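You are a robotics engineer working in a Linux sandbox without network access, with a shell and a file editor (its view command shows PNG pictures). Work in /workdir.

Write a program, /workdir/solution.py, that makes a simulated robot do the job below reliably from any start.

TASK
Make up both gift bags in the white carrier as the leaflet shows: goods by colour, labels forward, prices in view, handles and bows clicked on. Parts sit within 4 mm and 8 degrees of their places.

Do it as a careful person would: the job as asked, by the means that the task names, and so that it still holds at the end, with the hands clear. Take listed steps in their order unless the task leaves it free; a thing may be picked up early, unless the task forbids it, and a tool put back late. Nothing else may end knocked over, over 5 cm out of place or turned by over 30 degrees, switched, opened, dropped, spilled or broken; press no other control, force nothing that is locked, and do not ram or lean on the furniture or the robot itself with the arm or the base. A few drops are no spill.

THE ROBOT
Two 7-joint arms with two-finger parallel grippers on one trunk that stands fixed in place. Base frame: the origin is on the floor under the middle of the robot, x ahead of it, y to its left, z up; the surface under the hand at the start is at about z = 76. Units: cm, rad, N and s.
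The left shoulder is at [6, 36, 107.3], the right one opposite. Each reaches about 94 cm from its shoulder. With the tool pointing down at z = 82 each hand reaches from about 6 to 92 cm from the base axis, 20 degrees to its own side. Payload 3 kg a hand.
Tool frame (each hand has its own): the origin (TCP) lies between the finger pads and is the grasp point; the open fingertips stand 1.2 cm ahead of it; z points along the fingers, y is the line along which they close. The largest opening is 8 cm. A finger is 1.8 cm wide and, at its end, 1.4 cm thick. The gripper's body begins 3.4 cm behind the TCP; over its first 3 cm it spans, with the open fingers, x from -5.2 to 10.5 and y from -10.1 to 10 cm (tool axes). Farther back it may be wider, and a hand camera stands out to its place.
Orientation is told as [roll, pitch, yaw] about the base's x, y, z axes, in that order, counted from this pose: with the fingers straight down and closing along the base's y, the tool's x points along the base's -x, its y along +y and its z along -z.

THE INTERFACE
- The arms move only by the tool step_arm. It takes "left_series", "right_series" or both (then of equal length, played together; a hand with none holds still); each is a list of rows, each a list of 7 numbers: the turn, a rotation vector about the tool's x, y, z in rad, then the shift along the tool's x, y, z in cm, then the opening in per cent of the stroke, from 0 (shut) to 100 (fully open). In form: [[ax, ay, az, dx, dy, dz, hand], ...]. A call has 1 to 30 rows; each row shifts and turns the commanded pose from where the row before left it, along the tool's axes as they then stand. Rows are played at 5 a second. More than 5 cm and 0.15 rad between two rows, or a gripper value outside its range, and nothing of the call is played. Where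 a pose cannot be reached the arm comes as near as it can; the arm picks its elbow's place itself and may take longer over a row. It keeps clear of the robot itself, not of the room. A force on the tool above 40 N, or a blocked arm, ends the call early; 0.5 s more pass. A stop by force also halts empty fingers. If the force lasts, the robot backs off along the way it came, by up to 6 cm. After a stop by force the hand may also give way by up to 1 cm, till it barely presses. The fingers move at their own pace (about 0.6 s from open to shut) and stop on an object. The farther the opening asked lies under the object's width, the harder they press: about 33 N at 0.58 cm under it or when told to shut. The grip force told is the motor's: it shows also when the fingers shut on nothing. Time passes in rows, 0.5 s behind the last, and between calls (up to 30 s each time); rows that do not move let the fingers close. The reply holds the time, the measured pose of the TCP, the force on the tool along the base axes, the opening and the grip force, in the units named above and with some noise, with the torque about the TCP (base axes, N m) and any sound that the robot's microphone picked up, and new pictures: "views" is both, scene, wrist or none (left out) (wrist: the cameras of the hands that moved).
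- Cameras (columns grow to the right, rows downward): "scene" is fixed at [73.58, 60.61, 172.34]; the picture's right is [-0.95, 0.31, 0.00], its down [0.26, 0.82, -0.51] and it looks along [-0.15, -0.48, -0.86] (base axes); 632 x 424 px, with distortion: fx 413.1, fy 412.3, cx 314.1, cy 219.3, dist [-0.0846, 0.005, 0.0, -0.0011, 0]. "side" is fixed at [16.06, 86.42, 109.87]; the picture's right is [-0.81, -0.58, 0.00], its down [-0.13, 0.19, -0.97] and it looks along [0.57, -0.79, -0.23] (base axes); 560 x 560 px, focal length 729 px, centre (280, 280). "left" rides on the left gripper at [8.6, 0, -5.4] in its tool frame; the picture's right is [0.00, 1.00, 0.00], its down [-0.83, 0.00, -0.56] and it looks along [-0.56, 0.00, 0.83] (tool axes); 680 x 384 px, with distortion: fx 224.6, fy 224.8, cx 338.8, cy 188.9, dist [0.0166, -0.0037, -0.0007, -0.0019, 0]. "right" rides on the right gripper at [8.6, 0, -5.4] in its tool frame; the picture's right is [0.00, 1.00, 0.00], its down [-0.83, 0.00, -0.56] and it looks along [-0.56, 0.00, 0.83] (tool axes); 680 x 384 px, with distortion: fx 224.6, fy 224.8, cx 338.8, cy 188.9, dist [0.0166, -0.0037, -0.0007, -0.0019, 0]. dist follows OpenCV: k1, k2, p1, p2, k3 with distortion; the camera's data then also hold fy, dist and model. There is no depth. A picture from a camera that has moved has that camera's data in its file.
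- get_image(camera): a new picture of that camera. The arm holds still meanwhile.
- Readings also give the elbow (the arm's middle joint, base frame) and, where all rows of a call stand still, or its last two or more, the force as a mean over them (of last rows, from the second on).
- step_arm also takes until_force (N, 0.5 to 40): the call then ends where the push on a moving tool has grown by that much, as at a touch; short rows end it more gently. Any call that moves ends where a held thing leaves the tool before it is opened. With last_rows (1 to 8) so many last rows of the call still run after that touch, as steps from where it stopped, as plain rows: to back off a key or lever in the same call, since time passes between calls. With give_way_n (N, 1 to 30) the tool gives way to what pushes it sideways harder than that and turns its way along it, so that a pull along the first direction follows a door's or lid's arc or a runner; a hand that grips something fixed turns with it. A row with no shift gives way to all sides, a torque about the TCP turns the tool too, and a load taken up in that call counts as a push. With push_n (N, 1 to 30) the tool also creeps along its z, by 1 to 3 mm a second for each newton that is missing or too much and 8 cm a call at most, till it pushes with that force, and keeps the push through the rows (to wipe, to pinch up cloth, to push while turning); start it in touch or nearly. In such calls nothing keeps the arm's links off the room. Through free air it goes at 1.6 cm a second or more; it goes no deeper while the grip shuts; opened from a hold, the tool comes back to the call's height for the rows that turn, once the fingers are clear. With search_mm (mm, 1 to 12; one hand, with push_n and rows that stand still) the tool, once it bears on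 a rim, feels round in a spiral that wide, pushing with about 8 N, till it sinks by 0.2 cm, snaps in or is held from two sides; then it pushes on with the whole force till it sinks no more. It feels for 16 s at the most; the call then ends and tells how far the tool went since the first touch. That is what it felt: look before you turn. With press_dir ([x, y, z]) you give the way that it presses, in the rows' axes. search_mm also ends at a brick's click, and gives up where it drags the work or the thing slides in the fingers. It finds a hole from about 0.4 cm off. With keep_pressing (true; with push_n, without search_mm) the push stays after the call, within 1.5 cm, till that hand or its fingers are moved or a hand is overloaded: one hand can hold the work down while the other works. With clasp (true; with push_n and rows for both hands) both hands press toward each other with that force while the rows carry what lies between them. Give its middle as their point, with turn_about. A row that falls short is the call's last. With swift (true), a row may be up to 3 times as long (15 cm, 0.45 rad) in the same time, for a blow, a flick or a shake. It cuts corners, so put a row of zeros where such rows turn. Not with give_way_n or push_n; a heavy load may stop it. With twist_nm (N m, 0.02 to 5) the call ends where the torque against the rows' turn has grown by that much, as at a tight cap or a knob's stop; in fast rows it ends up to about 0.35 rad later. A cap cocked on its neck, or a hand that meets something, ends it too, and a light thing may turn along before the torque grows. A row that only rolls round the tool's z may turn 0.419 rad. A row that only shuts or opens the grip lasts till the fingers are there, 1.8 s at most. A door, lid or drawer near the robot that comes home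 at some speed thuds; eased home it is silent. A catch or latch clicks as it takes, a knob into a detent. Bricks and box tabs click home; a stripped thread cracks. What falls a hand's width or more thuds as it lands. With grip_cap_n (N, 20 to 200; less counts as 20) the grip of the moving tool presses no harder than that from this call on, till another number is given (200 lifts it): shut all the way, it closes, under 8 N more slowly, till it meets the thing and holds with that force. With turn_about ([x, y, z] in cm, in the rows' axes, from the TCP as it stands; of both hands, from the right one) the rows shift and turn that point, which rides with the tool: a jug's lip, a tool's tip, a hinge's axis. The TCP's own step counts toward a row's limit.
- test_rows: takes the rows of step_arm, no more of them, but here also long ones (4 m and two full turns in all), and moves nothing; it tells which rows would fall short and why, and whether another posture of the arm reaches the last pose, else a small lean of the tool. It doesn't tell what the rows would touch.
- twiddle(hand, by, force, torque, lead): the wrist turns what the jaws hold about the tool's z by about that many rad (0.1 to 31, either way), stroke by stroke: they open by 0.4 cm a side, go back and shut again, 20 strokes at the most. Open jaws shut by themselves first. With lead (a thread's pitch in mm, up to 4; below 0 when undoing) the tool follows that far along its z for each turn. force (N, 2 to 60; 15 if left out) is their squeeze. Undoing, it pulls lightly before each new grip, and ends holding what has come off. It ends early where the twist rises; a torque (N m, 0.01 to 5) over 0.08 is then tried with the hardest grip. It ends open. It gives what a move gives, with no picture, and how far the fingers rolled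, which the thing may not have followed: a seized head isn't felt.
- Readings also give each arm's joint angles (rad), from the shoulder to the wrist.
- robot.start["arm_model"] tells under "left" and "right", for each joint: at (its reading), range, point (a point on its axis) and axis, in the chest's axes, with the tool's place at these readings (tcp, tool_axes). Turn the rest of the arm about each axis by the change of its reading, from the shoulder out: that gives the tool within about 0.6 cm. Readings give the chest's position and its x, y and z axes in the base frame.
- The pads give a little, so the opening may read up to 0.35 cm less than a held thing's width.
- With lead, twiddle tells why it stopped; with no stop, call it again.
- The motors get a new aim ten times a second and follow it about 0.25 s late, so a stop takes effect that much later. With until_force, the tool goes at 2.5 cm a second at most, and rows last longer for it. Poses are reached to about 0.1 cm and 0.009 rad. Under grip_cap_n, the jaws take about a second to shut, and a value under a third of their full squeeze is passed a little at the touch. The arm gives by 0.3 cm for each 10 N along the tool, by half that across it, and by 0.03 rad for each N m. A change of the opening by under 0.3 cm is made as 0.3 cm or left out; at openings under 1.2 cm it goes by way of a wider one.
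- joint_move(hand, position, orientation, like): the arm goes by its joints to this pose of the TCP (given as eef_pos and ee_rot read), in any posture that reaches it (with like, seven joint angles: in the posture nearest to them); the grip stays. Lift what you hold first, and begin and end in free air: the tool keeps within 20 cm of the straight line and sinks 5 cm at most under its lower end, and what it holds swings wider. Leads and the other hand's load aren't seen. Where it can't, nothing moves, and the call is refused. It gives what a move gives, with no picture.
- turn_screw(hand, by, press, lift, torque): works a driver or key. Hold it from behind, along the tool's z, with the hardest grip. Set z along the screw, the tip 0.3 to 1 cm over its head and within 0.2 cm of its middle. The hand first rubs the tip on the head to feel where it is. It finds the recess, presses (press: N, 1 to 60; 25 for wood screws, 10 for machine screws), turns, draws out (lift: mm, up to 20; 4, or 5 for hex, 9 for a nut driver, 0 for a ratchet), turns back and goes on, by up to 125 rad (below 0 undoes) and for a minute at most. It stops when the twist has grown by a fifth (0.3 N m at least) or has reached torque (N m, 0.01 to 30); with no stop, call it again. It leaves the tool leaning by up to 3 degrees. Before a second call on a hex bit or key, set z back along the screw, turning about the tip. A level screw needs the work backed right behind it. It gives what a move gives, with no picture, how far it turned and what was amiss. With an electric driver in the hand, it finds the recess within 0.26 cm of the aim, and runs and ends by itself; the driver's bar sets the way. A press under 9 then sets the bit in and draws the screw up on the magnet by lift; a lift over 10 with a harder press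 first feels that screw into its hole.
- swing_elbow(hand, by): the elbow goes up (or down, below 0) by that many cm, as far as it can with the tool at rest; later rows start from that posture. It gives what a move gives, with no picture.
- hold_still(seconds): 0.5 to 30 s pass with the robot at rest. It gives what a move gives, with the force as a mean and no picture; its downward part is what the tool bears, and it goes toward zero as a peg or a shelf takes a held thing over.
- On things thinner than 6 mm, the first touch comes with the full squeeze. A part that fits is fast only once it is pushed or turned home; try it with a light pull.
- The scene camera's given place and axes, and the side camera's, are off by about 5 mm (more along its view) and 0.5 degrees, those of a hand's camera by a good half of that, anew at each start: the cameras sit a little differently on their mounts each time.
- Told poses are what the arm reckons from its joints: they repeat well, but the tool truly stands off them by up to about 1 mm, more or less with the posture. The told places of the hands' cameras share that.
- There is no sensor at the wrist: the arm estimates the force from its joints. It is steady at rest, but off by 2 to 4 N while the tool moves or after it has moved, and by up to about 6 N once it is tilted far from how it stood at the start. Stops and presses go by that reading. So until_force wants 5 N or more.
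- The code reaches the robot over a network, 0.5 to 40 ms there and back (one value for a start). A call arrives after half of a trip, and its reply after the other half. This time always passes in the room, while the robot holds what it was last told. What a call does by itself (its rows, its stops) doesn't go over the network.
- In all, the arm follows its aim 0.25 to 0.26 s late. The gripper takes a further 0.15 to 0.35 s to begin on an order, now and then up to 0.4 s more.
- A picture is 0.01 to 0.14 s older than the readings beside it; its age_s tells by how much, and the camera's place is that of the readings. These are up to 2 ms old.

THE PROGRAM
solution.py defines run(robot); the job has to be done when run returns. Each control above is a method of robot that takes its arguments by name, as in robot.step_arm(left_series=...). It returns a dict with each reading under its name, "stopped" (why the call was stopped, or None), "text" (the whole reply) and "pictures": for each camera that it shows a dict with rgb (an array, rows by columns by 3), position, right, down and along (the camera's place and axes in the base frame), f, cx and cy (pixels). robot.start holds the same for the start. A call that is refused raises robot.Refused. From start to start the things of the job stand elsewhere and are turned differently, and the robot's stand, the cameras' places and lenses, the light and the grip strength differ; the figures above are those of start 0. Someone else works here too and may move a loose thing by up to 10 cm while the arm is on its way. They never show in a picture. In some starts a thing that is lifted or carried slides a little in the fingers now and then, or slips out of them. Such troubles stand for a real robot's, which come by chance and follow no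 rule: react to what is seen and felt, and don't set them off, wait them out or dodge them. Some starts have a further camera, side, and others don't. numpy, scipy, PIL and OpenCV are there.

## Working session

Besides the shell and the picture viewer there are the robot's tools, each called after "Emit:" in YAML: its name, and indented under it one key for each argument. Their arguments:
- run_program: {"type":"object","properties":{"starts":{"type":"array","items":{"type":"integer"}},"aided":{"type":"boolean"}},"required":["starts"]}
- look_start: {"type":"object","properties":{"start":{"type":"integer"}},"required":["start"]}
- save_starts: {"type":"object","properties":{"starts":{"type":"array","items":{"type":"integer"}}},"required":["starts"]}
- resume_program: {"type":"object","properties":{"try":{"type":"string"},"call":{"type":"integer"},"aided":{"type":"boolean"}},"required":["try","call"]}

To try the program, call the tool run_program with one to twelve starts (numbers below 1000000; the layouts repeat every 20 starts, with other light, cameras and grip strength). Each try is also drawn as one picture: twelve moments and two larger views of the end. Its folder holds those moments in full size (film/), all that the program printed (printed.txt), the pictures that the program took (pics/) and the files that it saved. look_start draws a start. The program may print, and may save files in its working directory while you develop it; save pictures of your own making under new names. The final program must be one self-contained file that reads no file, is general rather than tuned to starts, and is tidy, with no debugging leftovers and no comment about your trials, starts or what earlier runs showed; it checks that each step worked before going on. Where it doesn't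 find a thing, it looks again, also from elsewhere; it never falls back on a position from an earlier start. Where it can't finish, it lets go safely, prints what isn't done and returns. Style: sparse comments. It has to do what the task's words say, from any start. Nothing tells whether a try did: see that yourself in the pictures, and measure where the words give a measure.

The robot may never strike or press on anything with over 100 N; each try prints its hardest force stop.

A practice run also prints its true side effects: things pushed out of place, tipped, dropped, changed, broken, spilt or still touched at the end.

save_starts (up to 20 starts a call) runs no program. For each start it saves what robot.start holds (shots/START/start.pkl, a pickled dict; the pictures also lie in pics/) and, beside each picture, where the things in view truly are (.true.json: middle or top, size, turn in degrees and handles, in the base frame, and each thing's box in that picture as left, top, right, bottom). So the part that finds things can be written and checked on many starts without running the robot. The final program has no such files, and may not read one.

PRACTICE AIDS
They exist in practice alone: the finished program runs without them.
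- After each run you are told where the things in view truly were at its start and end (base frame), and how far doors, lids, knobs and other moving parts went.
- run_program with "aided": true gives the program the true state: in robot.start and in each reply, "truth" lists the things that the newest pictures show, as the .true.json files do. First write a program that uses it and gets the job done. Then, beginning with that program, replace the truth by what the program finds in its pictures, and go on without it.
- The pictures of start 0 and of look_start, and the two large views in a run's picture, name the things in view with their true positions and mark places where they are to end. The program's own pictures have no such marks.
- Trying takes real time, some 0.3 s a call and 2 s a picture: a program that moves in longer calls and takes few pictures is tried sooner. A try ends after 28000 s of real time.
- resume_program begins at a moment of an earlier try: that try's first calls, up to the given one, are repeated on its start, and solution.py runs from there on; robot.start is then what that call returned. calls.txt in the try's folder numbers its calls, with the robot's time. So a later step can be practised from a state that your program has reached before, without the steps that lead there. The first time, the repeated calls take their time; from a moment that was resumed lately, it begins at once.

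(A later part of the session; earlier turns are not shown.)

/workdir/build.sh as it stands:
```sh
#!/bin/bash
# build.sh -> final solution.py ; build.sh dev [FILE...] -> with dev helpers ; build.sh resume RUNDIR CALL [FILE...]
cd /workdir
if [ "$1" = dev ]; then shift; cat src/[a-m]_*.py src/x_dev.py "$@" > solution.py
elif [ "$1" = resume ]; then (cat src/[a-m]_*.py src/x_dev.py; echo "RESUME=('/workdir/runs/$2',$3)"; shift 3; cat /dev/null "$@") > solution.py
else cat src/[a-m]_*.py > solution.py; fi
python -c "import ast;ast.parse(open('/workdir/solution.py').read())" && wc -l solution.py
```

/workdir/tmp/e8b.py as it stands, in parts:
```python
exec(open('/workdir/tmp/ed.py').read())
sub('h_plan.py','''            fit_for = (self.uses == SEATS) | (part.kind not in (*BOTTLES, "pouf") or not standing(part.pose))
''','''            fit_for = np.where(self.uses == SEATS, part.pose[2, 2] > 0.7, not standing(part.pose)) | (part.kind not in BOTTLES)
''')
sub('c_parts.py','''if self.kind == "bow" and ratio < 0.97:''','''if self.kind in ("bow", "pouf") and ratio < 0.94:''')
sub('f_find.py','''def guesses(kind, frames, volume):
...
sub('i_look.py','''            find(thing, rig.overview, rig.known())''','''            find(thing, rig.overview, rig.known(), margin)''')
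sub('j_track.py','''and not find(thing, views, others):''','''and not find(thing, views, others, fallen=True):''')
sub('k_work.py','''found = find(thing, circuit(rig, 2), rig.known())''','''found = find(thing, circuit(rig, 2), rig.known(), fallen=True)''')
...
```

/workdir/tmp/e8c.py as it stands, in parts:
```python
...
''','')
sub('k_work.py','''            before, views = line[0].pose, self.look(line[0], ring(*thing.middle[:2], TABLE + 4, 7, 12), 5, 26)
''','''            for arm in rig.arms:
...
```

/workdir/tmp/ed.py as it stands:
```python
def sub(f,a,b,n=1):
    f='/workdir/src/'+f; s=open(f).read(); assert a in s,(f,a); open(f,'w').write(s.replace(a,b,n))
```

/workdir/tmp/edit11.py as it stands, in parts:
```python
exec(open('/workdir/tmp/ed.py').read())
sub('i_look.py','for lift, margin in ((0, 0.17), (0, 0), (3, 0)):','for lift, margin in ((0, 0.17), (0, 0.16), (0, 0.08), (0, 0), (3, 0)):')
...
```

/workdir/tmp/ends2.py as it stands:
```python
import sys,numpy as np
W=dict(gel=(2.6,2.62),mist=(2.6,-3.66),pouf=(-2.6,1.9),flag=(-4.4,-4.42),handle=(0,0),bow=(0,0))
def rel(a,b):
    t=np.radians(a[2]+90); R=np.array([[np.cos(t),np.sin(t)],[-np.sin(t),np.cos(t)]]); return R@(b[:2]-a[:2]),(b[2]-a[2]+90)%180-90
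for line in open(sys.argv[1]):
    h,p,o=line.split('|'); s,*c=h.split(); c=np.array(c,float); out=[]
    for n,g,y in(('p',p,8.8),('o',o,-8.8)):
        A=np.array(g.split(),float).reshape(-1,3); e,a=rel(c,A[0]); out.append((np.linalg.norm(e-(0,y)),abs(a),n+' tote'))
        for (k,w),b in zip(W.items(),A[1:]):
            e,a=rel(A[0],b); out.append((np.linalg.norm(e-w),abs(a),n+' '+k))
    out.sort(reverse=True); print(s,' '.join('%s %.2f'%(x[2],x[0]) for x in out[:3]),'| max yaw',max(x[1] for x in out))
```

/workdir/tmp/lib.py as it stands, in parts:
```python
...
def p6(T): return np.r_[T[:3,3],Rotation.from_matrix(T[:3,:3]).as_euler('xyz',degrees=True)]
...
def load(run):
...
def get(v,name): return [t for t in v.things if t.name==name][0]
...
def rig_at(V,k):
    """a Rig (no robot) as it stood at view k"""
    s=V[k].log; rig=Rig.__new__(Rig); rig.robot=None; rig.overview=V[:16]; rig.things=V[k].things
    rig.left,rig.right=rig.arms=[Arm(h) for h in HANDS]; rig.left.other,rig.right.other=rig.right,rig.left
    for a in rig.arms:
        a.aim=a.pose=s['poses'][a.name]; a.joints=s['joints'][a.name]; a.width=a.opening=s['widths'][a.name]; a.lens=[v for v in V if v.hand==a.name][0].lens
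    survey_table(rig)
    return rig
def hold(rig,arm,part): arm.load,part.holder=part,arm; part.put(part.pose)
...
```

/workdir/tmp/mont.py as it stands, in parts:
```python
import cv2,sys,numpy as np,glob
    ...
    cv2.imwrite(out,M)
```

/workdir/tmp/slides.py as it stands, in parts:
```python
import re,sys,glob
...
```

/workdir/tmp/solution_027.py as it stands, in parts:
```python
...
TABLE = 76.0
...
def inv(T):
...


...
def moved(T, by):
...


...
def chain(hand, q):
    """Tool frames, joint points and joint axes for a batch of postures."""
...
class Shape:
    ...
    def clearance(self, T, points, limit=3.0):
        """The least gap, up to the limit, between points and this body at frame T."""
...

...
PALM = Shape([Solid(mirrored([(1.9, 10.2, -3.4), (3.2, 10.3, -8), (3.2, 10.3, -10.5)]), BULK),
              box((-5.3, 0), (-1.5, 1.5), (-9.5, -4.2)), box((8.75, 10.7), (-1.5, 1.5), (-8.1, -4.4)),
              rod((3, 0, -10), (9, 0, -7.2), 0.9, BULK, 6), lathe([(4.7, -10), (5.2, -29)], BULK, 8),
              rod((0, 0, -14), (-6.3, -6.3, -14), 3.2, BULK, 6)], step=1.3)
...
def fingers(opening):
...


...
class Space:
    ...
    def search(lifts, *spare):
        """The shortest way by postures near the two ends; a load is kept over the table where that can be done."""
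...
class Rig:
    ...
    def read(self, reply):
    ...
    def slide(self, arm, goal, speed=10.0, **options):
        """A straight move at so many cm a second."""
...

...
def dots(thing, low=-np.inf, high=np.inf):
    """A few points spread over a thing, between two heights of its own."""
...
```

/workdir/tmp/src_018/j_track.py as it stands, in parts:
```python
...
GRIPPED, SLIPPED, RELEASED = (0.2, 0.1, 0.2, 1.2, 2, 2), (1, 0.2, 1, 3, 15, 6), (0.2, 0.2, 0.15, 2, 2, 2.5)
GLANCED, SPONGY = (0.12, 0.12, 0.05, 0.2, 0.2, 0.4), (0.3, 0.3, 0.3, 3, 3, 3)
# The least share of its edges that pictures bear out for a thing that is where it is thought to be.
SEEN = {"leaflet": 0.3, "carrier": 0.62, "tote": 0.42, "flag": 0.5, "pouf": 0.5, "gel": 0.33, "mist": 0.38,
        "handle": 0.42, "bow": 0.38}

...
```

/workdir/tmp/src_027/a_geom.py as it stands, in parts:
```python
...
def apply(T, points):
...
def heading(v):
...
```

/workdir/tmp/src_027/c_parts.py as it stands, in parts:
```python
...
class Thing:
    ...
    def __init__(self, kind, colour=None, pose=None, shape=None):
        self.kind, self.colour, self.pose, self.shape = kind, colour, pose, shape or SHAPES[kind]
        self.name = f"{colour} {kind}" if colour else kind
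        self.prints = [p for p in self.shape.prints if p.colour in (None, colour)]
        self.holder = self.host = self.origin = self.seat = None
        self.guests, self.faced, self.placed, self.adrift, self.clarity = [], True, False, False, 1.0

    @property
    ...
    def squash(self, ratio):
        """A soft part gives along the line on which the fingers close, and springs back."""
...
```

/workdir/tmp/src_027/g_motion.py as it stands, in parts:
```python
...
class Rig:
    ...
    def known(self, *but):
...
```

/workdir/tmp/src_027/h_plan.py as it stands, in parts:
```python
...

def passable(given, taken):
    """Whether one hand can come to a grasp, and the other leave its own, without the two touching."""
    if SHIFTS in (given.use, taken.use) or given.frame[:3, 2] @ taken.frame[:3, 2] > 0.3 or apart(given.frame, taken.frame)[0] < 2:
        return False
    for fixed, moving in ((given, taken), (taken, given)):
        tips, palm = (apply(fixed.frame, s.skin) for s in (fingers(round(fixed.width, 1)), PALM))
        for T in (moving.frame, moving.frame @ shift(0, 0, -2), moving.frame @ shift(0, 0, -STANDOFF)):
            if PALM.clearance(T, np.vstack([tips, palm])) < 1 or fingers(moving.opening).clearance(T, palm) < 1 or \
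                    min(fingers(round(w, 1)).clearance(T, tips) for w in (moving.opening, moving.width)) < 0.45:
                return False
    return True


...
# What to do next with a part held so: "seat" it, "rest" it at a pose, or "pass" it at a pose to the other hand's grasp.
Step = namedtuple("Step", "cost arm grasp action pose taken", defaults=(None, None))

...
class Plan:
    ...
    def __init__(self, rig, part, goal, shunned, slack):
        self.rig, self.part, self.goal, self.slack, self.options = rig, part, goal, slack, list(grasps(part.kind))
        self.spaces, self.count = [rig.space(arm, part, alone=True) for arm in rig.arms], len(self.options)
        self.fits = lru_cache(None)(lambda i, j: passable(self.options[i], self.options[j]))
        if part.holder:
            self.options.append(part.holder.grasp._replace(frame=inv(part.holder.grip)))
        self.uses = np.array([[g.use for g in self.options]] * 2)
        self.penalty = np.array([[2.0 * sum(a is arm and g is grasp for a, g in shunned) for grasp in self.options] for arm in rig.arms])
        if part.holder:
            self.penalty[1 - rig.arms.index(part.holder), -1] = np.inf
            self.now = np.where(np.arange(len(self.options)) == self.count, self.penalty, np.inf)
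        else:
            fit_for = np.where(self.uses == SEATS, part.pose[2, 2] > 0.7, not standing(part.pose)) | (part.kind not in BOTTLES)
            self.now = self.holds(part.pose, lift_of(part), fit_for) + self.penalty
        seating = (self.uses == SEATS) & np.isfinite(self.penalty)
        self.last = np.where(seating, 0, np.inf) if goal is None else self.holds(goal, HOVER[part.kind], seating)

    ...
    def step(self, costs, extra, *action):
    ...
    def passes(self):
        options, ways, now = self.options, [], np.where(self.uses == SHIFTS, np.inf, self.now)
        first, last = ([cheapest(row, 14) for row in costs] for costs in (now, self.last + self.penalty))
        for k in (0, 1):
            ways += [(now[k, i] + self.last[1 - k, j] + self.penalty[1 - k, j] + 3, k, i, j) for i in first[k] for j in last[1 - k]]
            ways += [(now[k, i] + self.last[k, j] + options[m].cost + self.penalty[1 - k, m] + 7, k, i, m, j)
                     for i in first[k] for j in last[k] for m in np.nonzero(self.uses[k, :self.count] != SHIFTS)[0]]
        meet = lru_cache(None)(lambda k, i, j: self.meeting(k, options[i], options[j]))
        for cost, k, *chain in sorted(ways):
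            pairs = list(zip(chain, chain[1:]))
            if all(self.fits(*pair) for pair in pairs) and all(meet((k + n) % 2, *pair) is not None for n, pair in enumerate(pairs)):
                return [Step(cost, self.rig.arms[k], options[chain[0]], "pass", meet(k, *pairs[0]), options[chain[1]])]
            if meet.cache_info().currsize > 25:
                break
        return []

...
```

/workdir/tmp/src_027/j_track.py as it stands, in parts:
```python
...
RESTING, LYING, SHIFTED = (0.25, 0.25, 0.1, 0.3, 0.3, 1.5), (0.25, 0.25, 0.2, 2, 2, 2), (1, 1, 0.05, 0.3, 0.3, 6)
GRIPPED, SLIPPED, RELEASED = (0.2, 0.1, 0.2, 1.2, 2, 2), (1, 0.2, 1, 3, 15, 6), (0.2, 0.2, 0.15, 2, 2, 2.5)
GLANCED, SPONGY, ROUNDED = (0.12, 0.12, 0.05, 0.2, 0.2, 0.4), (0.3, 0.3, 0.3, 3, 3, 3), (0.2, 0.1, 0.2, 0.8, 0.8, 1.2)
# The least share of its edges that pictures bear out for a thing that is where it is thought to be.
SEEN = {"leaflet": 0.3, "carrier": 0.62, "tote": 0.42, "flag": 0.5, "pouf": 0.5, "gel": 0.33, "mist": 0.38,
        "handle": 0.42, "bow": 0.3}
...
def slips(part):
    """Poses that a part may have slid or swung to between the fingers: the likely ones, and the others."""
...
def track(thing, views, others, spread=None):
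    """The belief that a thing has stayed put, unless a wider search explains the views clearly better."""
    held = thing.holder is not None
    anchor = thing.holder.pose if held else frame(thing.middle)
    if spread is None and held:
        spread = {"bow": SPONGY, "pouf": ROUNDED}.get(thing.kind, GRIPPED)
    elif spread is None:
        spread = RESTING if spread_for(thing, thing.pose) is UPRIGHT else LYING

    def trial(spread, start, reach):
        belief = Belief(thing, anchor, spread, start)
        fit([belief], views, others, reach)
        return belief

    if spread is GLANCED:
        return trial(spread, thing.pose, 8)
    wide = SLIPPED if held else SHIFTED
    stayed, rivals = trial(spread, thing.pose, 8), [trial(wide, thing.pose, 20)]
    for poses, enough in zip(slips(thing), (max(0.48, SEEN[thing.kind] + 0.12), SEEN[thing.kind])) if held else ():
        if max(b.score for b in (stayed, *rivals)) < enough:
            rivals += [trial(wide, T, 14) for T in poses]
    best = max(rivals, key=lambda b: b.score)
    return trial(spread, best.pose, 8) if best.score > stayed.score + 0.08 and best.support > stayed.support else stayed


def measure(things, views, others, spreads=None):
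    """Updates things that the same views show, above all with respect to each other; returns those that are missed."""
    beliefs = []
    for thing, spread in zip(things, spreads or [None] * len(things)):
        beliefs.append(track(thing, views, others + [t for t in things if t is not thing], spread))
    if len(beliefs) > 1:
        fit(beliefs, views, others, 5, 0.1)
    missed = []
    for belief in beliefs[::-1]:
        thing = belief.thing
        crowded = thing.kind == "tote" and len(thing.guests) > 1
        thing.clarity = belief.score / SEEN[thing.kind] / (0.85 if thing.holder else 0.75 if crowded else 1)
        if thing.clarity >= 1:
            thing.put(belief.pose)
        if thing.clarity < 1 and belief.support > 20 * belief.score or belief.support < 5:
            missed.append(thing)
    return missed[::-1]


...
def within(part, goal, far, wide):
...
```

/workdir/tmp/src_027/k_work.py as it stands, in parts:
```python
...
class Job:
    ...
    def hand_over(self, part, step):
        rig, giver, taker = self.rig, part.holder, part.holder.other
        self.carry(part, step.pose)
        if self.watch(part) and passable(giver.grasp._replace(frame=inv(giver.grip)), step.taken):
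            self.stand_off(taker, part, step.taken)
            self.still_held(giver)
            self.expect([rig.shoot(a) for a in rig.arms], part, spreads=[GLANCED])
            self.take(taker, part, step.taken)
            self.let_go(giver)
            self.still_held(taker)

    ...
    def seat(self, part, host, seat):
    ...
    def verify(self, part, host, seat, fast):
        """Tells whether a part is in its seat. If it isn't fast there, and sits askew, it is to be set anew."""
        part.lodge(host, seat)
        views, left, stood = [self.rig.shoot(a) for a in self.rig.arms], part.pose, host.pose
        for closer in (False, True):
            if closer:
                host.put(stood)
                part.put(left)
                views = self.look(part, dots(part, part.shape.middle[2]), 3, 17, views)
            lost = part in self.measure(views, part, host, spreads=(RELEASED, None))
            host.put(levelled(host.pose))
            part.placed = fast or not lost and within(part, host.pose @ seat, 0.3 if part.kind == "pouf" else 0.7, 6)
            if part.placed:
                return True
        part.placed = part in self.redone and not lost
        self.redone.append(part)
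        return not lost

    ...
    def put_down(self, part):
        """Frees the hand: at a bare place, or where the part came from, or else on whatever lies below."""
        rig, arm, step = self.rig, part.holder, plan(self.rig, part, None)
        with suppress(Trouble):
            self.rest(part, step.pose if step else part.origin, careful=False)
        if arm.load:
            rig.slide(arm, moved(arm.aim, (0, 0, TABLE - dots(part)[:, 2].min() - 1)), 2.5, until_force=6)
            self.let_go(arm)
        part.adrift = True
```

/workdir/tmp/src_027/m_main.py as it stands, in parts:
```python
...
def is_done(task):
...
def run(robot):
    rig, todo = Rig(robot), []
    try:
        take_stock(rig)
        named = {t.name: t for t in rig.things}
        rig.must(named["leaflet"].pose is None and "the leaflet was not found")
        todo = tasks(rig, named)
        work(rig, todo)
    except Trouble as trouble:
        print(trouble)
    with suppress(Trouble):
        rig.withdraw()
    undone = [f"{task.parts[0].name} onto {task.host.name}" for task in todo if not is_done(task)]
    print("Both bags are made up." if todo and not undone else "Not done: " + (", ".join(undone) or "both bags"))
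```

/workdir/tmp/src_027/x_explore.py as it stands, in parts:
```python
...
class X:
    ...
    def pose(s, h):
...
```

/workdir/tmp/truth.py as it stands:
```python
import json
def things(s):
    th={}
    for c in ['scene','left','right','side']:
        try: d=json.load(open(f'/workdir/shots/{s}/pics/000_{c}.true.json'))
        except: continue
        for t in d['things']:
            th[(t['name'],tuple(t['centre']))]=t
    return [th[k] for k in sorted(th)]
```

```bash
cd /workdir
python - <<'E'
exec(open('tmp/ed.py').read())
sub('j_track.py','''GLANCED, SPONGY, ROUNDED = (0.12, 0.12, 0.05, 0.2, 0.2, 0.4), (0.3, 0.3, 0.3, 3, 3, 3), (0.2, 0.1, 0.2, 0.8, 0.8, 1.2)
''','''GLANCED, SPONGY = (0.12, 0.12, 0.05, 0.2, 0.2, 0.4), (0.3, 0.3, 0.3, 3, 3, 3)
# The outline of a held pouf tells less about how it is turned than the fingers do.
ROUNDED, SLID = (0.2, 0.1, 0.2, 0.8, 0.8, 1.2), (1, 0.2, 1, 0.8, 0.8, 1.2)
''')
sub('j_track.py','''    wide = SLIPPED if held else SHIFTED
    stayed, rivals = trial(spread, thing.pose, 8), [trial(wide, thing.pose, 20)]
    for poses, enough in zip(slips(thing), (max(0.48, SEEN[thing.kind] + 0.12), SEEN[thing.kind])) if held else ():
        if max(b.score for b in (stayed, *rivals)) < enough:
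            rivals += [trial(wide, T, 14) for T in poses]
''','''    wide, ample = (SLID, 0.5) if thing.kind == "pouf" else (SLIPPED, max(0.48, SEEN.get(thing.kind, 0) + 0.12))
    stayed, rivals = trial(spread, thing.pose, 8), [trial(wide if held else SHIFTED, thing.pose, 20)]
    for poses, enough in zip(slips(thing), (ample, SEEN[thing.kind])) if held else ():
        if max(b.score for b in (stayed, *rivals)) < enough:
            rivals += [trial(SLIPPED, T, 14) for T in poses]
''')
sub('h_plan.py','''def passable(given, taken):''','''def passable(given, taken, slack=0.0):''')
sub('h_plan.py','''            if PALM.clearance(T, np.vstack([tips, palm])) < 1 or fingers(moving.opening).clearance(T, palm) < 1 or \\
                    min(fingers(round(w, 1)).clearance(T, tips) for w in (moving.opening, moving.width)) < 0.45:
''','''            if min(PALM.clearance(T, np.vstack([tips, palm])), fingers(moving.opening).clearance(T, palm)) < 1 - 0.4 * slack or \\
                    min(fingers(round(w, 1)).clearance(T, tips) for w in (moving.opening, moving.width)) < 0.45 - 0.3 * slack:
''')
sub('h_plan.py','''"cost arm grasp action pose taken", defaults=(None, None))''','''"cost arm grasp action pose taken slack", defaults=(None, None, 0.0))''')
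sub('h_plan.py','''passable(self.options[i], self.options[j]))''','''passable(self.options[i], self.options[j], slack * (i == self.count)))''')
sub('h_plan.py','''meet(k, *pairs[0]), options[chain[1]])]''','''meet(k, *pairs[0]), options[chain[1]], self.slack)]''')
sub('k_work.py','''passable(giver.grasp._replace(frame=inv(giver.grip)), step.taken):''','''passable(giver.grasp._replace(frame=inv(giver.grip)), step.taken, step.slack):''')
sub('k_work.py','''            rig.slide(arm, moved(arm.aim, (0, 0, TABLE - dots(part)[:, 2].min() - 1)), 2.5, until_force=6)
''','''            for _ in range(2):
                rig.slide(arm, moved(arm.aim, (0, 0, TABLE - dots(part)[:, 2].min() - 1)), 2.5, until_force=6)
''')
E
cat > tmp/sc2.py <<'E'
import glob,re,numpy as np,collections
D=collections.defaultdict(list)
for f in sorted(glob.glob('/workdir/runs/02[0-9]_*/trace.txt')):
    L=open(f).read().split('\n')
    for k,l in enumerate(L):
        if re.match(r' (orange|purple) tote (seat|rest)$',l):
            for m in L[k+1:k+25]:
                g=re.search(r'fit \[.*\] (\w+) tote s(\S+) n(\d+) d \[(.*)\|(.*)\] err \[(.*)\] yaw (\S+) tilt (\S+)/(\S+)',m)
                if g: D[g[1]].append((float(g[2].split('/')[-1]),g[2],f.split('/')[3],g[4],g[5],g[6],g[7])); break
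for c,a in D.items():
    a.sort(); print(c,len(a)); [print('  ',x[1:]) for x in a[:8]]
E
python tmp/sc2.py; cat tmp/scores.py | head -30
```

```text
orange 56
   ('0.07/0.07', '020_start115', '-0.00 0.00 0.00', '0.0 0.0 0.0', ' 1.21 -0.43 12.87', '0.2')
   ('0.26/0.27/0.07/0.26', '028_start176', '-0.00 -0.00 -0.00', '0.0 0.0 0.0', '-0.03  0.14 -0.  ', '0.0')
   ('0.29/0.26/0.07/0.29', '022_start136', '0.00 0.00 -0.00', '0.0 0.0 0.0', ' 0.06  0.29 -0.05', '0.3')
   ('0.30/0.25/0.07/0.30', '028_start176', '-0.00 0.00 -0.00', '0.0 0.0 0.0', '-0.03  0.15  0.03', '0.0')
   ('0.30/0.27/0.07/0.30', '028_start176', '0.00 -0.00 -0.00', '0.0 0.0 0.0', '-0.12  0.16  0.03', '0.0')
   ('0.30/0.27/0.08/0.30', '022_start136', '-0.00 0.00 -0.00', '0.0 0.0 0.0', ' 0.03  0.28 -0.04', '0.2')
   ('0.40/0.41/0.12/0.40', '020_start106', '0.14 0.01 -0.10', '-0.1 -0.1 0.1', ' 0.03 -0.07 -0.01', '0.2')
   ('0.43/0.42/0.13/0.43', '020_start102', '0.05 -0.04 -0.03', '0.4 -0.2 0.1', '-0.06  0.07 -0.02', '0.8')
purple 50
   ('0.51/0.54/0.16/0.51', '020_start106', '0.08 -0.07 -0.03', '-0.1 0.4 0.1', '-0.01  0.02 -0.  ', '0.2')
   ('0.52/0.52/0.16/0.52', '024_start139', '-0.10 -0.09 -0.03', '-0.0 0.1 -0.4', '-0.02  0.06 -0.03', '0.3')
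   ('0.54/0.54/0.54', '020_start115', '-0.07 0.00 -0.04', '-0.3 -0.1 0.1', '-0.05 -0.03 -0.01', '-0.3')
   ('0.55/0.55/0.55', '021_start128', '-0.02 -0.03 -0.07', '0.0 0.1 0.2', '-0.    0.01 -0.1 ', '0.1')
   ('0.43/0.55/0.56/0.56', '021_start121', '-0.02 0.26 -0.51', '4.7 -0.0 0.0', '0.04 0.04 0.06', '-0.1')
   ('0.56/0.55/0.56', '028_start176', '-0.01 -0.03 0.02', '-0.2 -0.0 -0.0', ' 0.    0.05 -0.02', '-0.1')
   ('0.56/0.56/0.56', '025_start164', '0.03 0.01 -0.07', '-0.8 0.1 -0.5', ' 0.02 -0.01 -0.2 ', '0.2')
   ('0.56/0.59/0.56', '025_start167', '0.06 0.01 -0.06', '-0.0 0.3 0.0', ' 0.01 -0.02 -0.09', '0.2')
import re,glob,sys,numpy as np,collections
D=collections.defaultdict(list)
for run in sys.argv[1:]:
  for f in glob.glob(f'/workdir/runs/{run}_*/trace.txt'):
    ctx=''
    for l in open(f):
        if not l.startswith('  '): ctx=l.strip()
        m=re.match(r'\s+fit (\[.*?\]) (.*?) s([\d./]+) n(\d+) d .* err \[(.*?)\] yaw (\S+)',l)
        if not m: continue
        name=m[2]; kind=name.split()[-1]; s=float(m[3].split('/')[-1]); n=int(m[4]); e=np.linalg.norm([float(x) for x in m[5].split()]); nv=len(m[1].split(','))
        act=[w for w in ('fetch','seat','rest','hand_over','verify','seek','inspect') if w in ctx.split()]; act=act[0] if act else '?'
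        own=ctx.startswith(name)
        D[kind,'own' if own else 'host',act if own else ''].append((s,n,e,nv,f.split('/')[-2]))
for k in sorted(D):
    a=D[k]; good=np.array([x[0] for x in a if x[2]<0.6 and x[1]>=20]); bad=sorted([x[0] for x in a if x[2]>1.2 and x[1]>=5],reverse=True)
    if len(good)>3: print(k,len(good),'good low',np.sort(good)[:5],'med %.2f'%np.median(good),'| bad',len(bad),bad[:6])
```

```bash
cd /workdir && python - <<'E'
exec(open('tmp/ed.py').read())
sub('j_track.py','''        crowded = thing.kind == "tote" and len(thing.guests) > 1
        thing.clarity = belief.score / SEEN[thing.kind] / (0.85 if thing.holder else 0.75 if crowded else 1)
''','''        held, crowded = (0.55, 0.75) if thing.kind == "tote" else (0.85, 1)
        thing.clarity = belief.score / SEEN[thing.kind] / (held if thing.holder else crowded if len(thing.guests) > 1 else 1)
''')
sub('k_work.py','''        """Tells whether a part is in its seat. If it isn't fast there, and sits askew, it is to be set anew."""
''','''        """Tells whether a part is in its seat. If it isn't fast there, and sits askew, it is to be set anew, twice at most."""
''')
sub('k_work.py','''            part.placed = fast or not lost and within(part, host.pose @ seat, 0.3 if part.kind == "pouf" else 0.7, 6)
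            if part.placed:
                return True
        part.placed = part in self.redone and not lost
''','''            part.placed = fast or not lost and within(part, host.pose @ seat, 0.3 if part.kind == "pouf" else 0.7, 6)
            part.askew = not part.placed
            if part.placed:
                return True
        part.placed = self.redone.count(part) > 1 and not lost
''')
sub('c_parts.py','''        self.guests, self.faced, self.placed, self.adrift, self.clarity = [], True, False, False, 1.0
''','''        self.placed = self.askew = self.adrift = False
        self.guests, self.faced, self.clarity = [], True, 1.0
''')
sub('m_main.py','''    undone = [f"{task.parts[0].name} onto {task.host.name}" for task in todo if not is_done(task)]
''','''    undone = [f"{task.parts[0].name} onto {task.host.name}" for task in todo if not is_done(task)]
    undone += [f"the {thing.name} sits askew" for thing in rig.things if thing.placed and thing.askew]
''')
E
python tmp/scores.py 021 022 025 028
```

```text
('bow', 'host', '') 39 good low [0.5  0.52 0.52 0.54 0.55] med 0.63 | bad 0 []
('bow', 'own', 'fetch') 105 good low [0.43 0.44 0.44 0.45 0.46] med 0.57 | bad 0 []
('bow', 'own', 'hand_over') 124 good low [0.16 0.18 0.27 0.29 0.3 ] med 0.47 | bad 0 []
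('bow', 'own', 'inspect') 8 good low [0.35 0.39 0.53 0.53 0.54] med 0.54 | bad 0 []
('bow', 'own', 'seat') 80 good low [0.4  0.41 0.43 0.43 0.43] med 0.51 | bad 0 []
('bow', 'own', 'seek') 6 good low [0.51 0.54 0.56 0.63 0.68] med 0.59 | bad 0 []
('bow', 'own', 'verify') 69 good low [0.42 0.44 0.44 0.44 0.46] med 0.51 | bad 0 []
('carrier', 'host', '') 175 good low [0.71 0.72 0.74 0.74 0.74] med 0.91 | bad 1 [0.41]
('flag', 'host', '') 12 good low [0.87 0.91 0.92 0.92 0.94] med 0.94 | bad 0 []
('flag', 'own', 'fetch') 74 good low [0.89 0.91 0.91 0.92 0.93] med 0.97 | bad 0 []
('flag', 'own', 'hand_over') 12 good low [0.92 0.93 0.93 0.94 0.94] med 0.94 | bad 0 []
('flag', 'own', 'seat') 74 good low [0.82 0.84 0.85 0.85 0.86] med 0.94 | bad 0 []
('flag', 'own', 'verify') 74 good low [0.82 0.85 0.88 0.89 0.89] med 0.94 | bad 0 []
('gel', 'host', '') 16 good low [0.43 0.5  0.5  0.51 0.52] med 0.56 | bad 1 [0.42]
('gel', 'own', 'fetch') 82 good low [0.32 0.34 0.34 0.35 0.39] med 0.56 | bad 4 [0.28, 0.24, 0.23, 0.23]
('gel', 'own', 'rest') 10 good low [0.55 0.56 0.56 0.57 0.57] med 0.57 | bad 3 [0.31, 0.3, 0.19]
('gel', 'own', 'seat') 75 good low [0.5  0.5  0.51 0.51 0.52] med 0.60 | bad 4 [0.53, 0.46, 0.38, 0.37]
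('gel', 'own', 'verify') 78 good low [0.5  0.5  0.51 0.51 0.53] med 0.64 | bad 0 []
('handle', 'host', '') 177 good low [0.52 0.52 0.53 0.55 0.56] med 0.72 | bad 0 []
('handle', 'own', 'fetch') 74 good low [0.59 0.59 0.61 0.61 0.64] med 0.77 | bad 0 []
('handle', 'own', 'hand_over') 140 good low [0.51 0.51 0.53 0.55 0.57] med 0.81 | bad 0 []
('handle', 'own', 'seat') 71 good low [0.68 0.72 0.74 0.75 0.76] med 0.82 | bad 0 []
('handle', 'own', 'verify') 70 good low [0.58 0.59 0.59 0.61 0.65] med 0.74 | bad 0 []
('mist', 'host', '') 20 good low [0.49 0.53 0.56 0.6  0.62] med 0.64 | bad 5 [0.36, 0.35, 0.35, 0.34, 0.27]
('mist', 'own', 'fetch') 89 good low [0.27 0.28 0.33 0.36 0.37] med 0.53 | bad 0 []
('mist', 'own', 'rest') 24 good low [0.36 0.37 0.38 0.38 0.39] med 0.57 | bad 0 []
('mist', 'own', 'seat') 81 good low [0.2  0.54 0.54 0.55 0.57] med 0.68 | bad 0 []
('mist', 'own', 'seek') 4 good low [0.59 0.66 0.72 0.73] med 0.69 | bad 2 [0.3, 0.29]
('mist', 'own', 'verify') 74 good low [0.52 0.56 0.56 0.56 0.57] med 0.66 | bad 0 []
('pouf', 'host', '') 12 good low [0.73 0.83 0.83 0.86 0.86] med 0.88 | bad 0 []
('pouf', 'own', 'fetch') 80 good low [0.57 0.58 0.58 0.59 0.59] med 0.73 | bad 0 []
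('pouf', 'own', 'hand_over') 4 good low [0.54 0.55 0.64 0.64] med 0.59 | bad 0 []
('pouf', 'own', 'rest') 8 good low [0.62 0.64 0.64 0.66 0.74] med 0.70 | bad 0 []
('pouf', 'own', 'seat') 80 good low [0.53 0.54 0.55 0.55 0.56] med 0.71 | bad 0 []
('pouf', 'own', 'verify') 83 good low [0.62 0.62 0.63 0.68 0.68] med 0.74 | bad 0 []
('tote', 'host', '') 765 good low [0.39 0.4  0.41 0.45 0.45] med 0.65 | bad 0 []
('tote', 'own', 'fetch') 74 good low [0.45 0.45 0.48 0.59 0.62] med 0.70 | bad 5 [0.11, 0.1, 0.1, 0.07, 0.06]
('tote', 'own', 'seat') 79 good low [0.26 0.29 0.3  0.3  0.3 ] med 0.52 | bad 0 []
('tote', 'own', 'seek') 4 good low [0.34 0.39 0.67 0.68] med 0.53 | bad 8 [0.29, 0.27, 0.22, 0.2, 0.14, 0.14]
('tote', 'own', 'verify') 74 good low [0.42 0.44 0.49 0.5  0.53] med 0.63 | bad 0 []
```

```bash
cd /workdir && cat > tmp/pin2.py <<'E'
exec(open('/workdir/tmp/lib.py').read())
import re
for run in sys.argv[1:]:
    L=open(f'/workdir/runs/{run}/trace.txt').read().split('\n'); V=load('/workdir/runs/'+run); done=set()
    for k,l in enumerate(L):
        if re.match(r' (orange|purple) pouf (seat|rest)$',l):
            g=next(g for g in (re.search(r'fit \[(.*?)\] (\w+) pouf',m) for m in L[k+1:k+25]) if g)
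            ids=list(map(int,g[1].split(','))); name=g[2]+' pouf'
            if (name,l) in done: continue
            done.add((name,l))
            rig=rig_at(V,ids[-1]); p=get(V[ids[-1]],name); arm=rig.left if V[ids[0]].hand=='left' else rig.right; hold(rig,arm,p); p.squash(arm.width/3.8)
            hosts=[get(V[ids[-1]],g[2]+' tote')]*('seat' in l); T=p.pose
            lost=measure([p]+hosts,[V[i] for i in ids],rig.known(p,*hosts))
            t=[t for i in ids for t in V[i].log['truth'] if t['name']==g[2]+' rose pouf'][-1]
            print(run,l,'clar %.2f'%p.clarity,'d',p6(inv(T)@p.pose)[3:],'err',apply(p.pose,(0,0,t['size'][2]/2))-t['centre'],'yaw %.1f'%((heading(p.pose[:3,0])-t['yaw']+180)%360-180),'tilt %.1f'%np.degrees(np.arccos(p.pose[2,2])),t['tilt'],[x.name for x in lost],flush=True)
E
python tmp/pin2.py 019_start87 021_start125 022_start134 022_start137 024_start139 025_start171 028_start178; python tmp/slides.py 2>&1 | grep -i pouf | head
```

```text
019_start87  orange pouf seat clar 1.33 d [ 0.42 -0.67 -1.36] err [-0.11  0.06 -0.12] yaw -1.2 tilt 1.4 1 []
019_start87  purple pouf seat clar 1.57 d [-0.19 -0.65  1.33] err [-0.18  0.03 -0.09] yaw 2.2 tilt 0.8 1 []
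021_start125  orange pouf seat clar 1.67 d [-0.78  0.3  -1.12] err [-0.06  0.08 -0.16] yaw -1.7 tilt 0.9 0 []
021_start125  purple pouf seat clar 1.40 d [ 0.45  0.19 -2.72] err [-0.03  0.05 -0.11] yaw -1.5 tilt 0.3 0 []
022_start134  orange pouf rest clar 1.86 d [ 0.37  0.22 -2.24] err [ 0.03  0.01 -0.16] yaw 0.0 tilt 0.8 1 []
022_start134  orange pouf seat clar 1.27 d [ 0.38 -0.45 -1.99] err [ 0.01 -0.04 -0.19] yaw -5.4 tilt 0.7 1 []
022_start134  purple pouf seat clar 1.73 d [ 1.   -0.12 -1.36] err [ 0.01  0.03 -0.1 ] yaw -0.8 tilt 0.9 0 []
022_start137  orange pouf seat clar 1.65 d [ 0.46  0.59 -1.24] err [-0.01 -0.12 -0.04] yaw 0.1 tilt 0.4 0 []
022_start137  purple pouf seat clar 1.44 d [ 0.    0.44 -0.38] err [-0.06 -0.01 -0.04] yaw -0.5 tilt 0.3 1 []
024_start139  orange pouf seat clar 1.44 d [-3.   -0.08 -0.12] err [-0.07 -0.05 -0.04] yaw -1.0 tilt 2.9 3 []
024_start139  purple pouf seat clar 2.05 d [ 0.21 -0.15  0.05] err [-0.04 -0.01 -0.02] yaw 1.4 tilt 0.2 0 []
025_start171  orange pouf seat clar 1.58 d [-0.8  -0.6  -0.22] err [-0.07 -0.01 -0.09] yaw 0.1 tilt 0.9 1 []
025_start171  purple pouf seat clar 1.76 d [ 2.72  0.83 -1.05] err [-0.08 -0.09 -0.06] yaw 3.0 tilt 2.8 4 []
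028_start178  orange pouf seat clar 1.23 d [ 0.58 -0.07 -0.8 ] err [ 0.11  0.05 -0.15] yaw 0.6 tilt 0.7 2 []
028_start178  purple pouf seat clar 1.76 d [-0.85 -0.58 -0.01] err [-0.12  0.06 -0.  ] yaw 0.3 tilt 0.8 0 []
```

```bash
cd /workdir && for r in 017 018 019 021 022 025 027 028; do for d in runs/${r}_*; do grep -h "slipped" $d/printed.txt | sed "s|^|$(basename $d) |"; done; done; echo; python tmp/slides.py 2>&1 | tail -40 | cut -c1-200
```

```text
018_start65 the orange bow slipped out of the hand
018_start79 the purple bow slipped out of the hand
019_start82 the flag slipped out of the hand
019_start86 the purple pouf slipped out of the hand
019_start86 the purple pouf slipped out of the hand
019_start98 the purple pouf slipped out of the hand
021_start125 the orange gel slipped out of the hand
021_start125 the orange bow slipped out of the hand
022_start159 the orange handle slipped out of the hand
022_start159 the purple bow slipped out of the hand
025_start164 the purple gel slipped out of the hand
025_start165 the orange handle slipped out of the hand
025_start170 the purple handle slipped out of the hand
027_start175 the orange bow slipped out of the hand
027_start181 the orange bow slipped out of the hand
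```

```bash
cd /workdir && ./build.sh && awk 'length>137' solution.py; python -m pyflakes solution.py 2>&1 | head; diff tmp/solution_027.py solution.py; rm -rf tmp/src_029; cp -r src tmp/src_029; cp solution.py tmp/solution_029.py
```

```text
2322 solution.py
python3.13: No module named pyflakes
543c543,544
<         self.guests, self.faced, self.placed, self.adrift, self.clarity = [], True, False, False, 1.0
---
>         self.placed = self.askew = self.adrift = False
>         self.guests, self.faced, self.clarity = [], True, 1.0
1487c1488
< def passable(given, taken):
---
> def passable(given, taken, slack=0.0):
1494,1495c1495,1496
<             if PALM.clearance(T, np.vstack([tips, palm])) < 1 or fingers(moving.opening).clearance(T, palm) < 1 or \
<                     min(fingers(round(w, 1)).clearance(T, tips) for w in (moving.opening, moving.width)) < 0.45:
---
>             if min(PALM.clearance(T, np.vstack([tips, palm])), fingers(moving.opening).clearance(T, palm)) < 1 - 0.4 * slack or \
>                     min(fingers(round(w, 1)).clearance(T, tips) for w in (moving.opening, moving.width)) < 0.45 - 0.3 * slack:
1512c1513
< Step = namedtuple("Step", "cost arm grasp action pose taken", defaults=(None, None))
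---
> Step = namedtuple("Step", "cost arm grasp action pose taken slack", defaults=(None, None, 0.0))
1532c1533
<         self.fits = lru_cache(None)(lambda i, j: passable(self.options[i], self.options[j]))
---
>         self.fits = lru_cache(None)(lambda i, j: passable(self.options[i], self.options[j], slack * (i == self.count)))
1604c1605
<                 return [Step(cost, self.rig.arms[k], options[chain[0]], "pass", meet(k, *pairs[0]), options[chain[1]])]
---
>                 return [Step(cost, self.rig.arms[k], options[chain[0]], "pass", meet(k, *pairs[0]), options[chain[1]], self.slack)]
1807c1808,1810
< GLANCED, SPONGY, ROUNDED = (0.12, 0.12, 0.05, 0.2, 0.2, 0.4), (0.3, 0.3, 0.3, 3, 3, 3), (0.2, 0.1, 0.2, 0.8, 0.8, 1.2)
---
> GLANCED, SPONGY = (0.12, 0.12, 0.05, 0.2, 0.2, 0.4), (0.3, 0.3, 0.3, 3, 3, 3)
> # The outline of a held pouf tells less about how it is turned than the fingers do.
> ROUNDED, SLID = (0.2, 0.1, 0.2, 0.8, 0.8, 1.2), (1, 0.2, 1, 0.8, 0.8, 1.2)
1844,1846c1847,1849
<     wide = SLIPPED if held else SHIFTED
<     stayed, rivals = trial(spread, thing.pose, 8), [trial(wide, thing.pose, 20)]
<     for poses, enough in zip(slips(thing), (max(0.48, SEEN[thing.kind] + 0.12), SEEN[thing.kind])) if held else ():
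---
>     wide, ample = (SLID, 0.5) if thing.kind == "pouf" else (SLIPPED, max(0.48, SEEN.get(thing.kind, 0) + 0.12))
>     stayed, rivals = trial(spread, thing.pose, 8), [trial(wide if held else SHIFTED, thing.pose, 20)]
>     for poses, enough in zip(slips(thing), (ample, SEEN[thing.kind])) if held else ():
1848c1851
<             rivals += [trial(wide, T, 14) for T in poses]
---
>             rivals += [trial(SLIPPED, T, 14) for T in poses]
1863,1864c1866,1867
<         crowded = thing.kind == "tote" and len(thing.guests) > 1
<         thing.clarity = belief.score / SEEN[thing.kind] / (0.85 if thing.holder else 0.75 if crowded else 1)
---
>         held, crowded = (0.55, 0.75) if thing.kind == "tote" else (0.85, 1)
>         thing.clarity = belief.score / SEEN[thing.kind] / (held if thing.holder else crowded if len(thing.guests) > 1 else 1)
2096c2099
<         if self.watch(part) and passable(giver.grasp._replace(frame=inv(giver.grip)), step.taken):
---
>         if self.watch(part) and passable(giver.grasp._replace(frame=inv(giver.grip)), step.taken, step.slack):
2182c2185
<         """Tells whether a part is in its seat. If it isn't fast there, and sits askew, it is to be set anew."""
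---
>         """Tells whether a part is in its seat. If it isn't fast there, and sits askew, it is to be set anew, twice at most."""
2192a2196
>             part.askew = not part.placed
2195c2199
<         part.placed = part in self.redone and not lost
---
>         part.placed = self.redone.count(part) > 1 and not lost
2248c2252,2253
<             rig.slide(arm, moved(arm.aim, (0, 0, TABLE - dots(part)[:, 2].min() - 1)), 2.5, until_force=6)
---
>             for _ in range(2):
>                 rig.slide(arm, moved(arm.aim, (0, 0, TABLE - dots(part)[:, 2].min() - 1)), 2.5, until_force=6)
2315a2321
>     undone += [f"the {thing.name} sits askew" for thing in rig.things if thing.placed and thing.askew]
```

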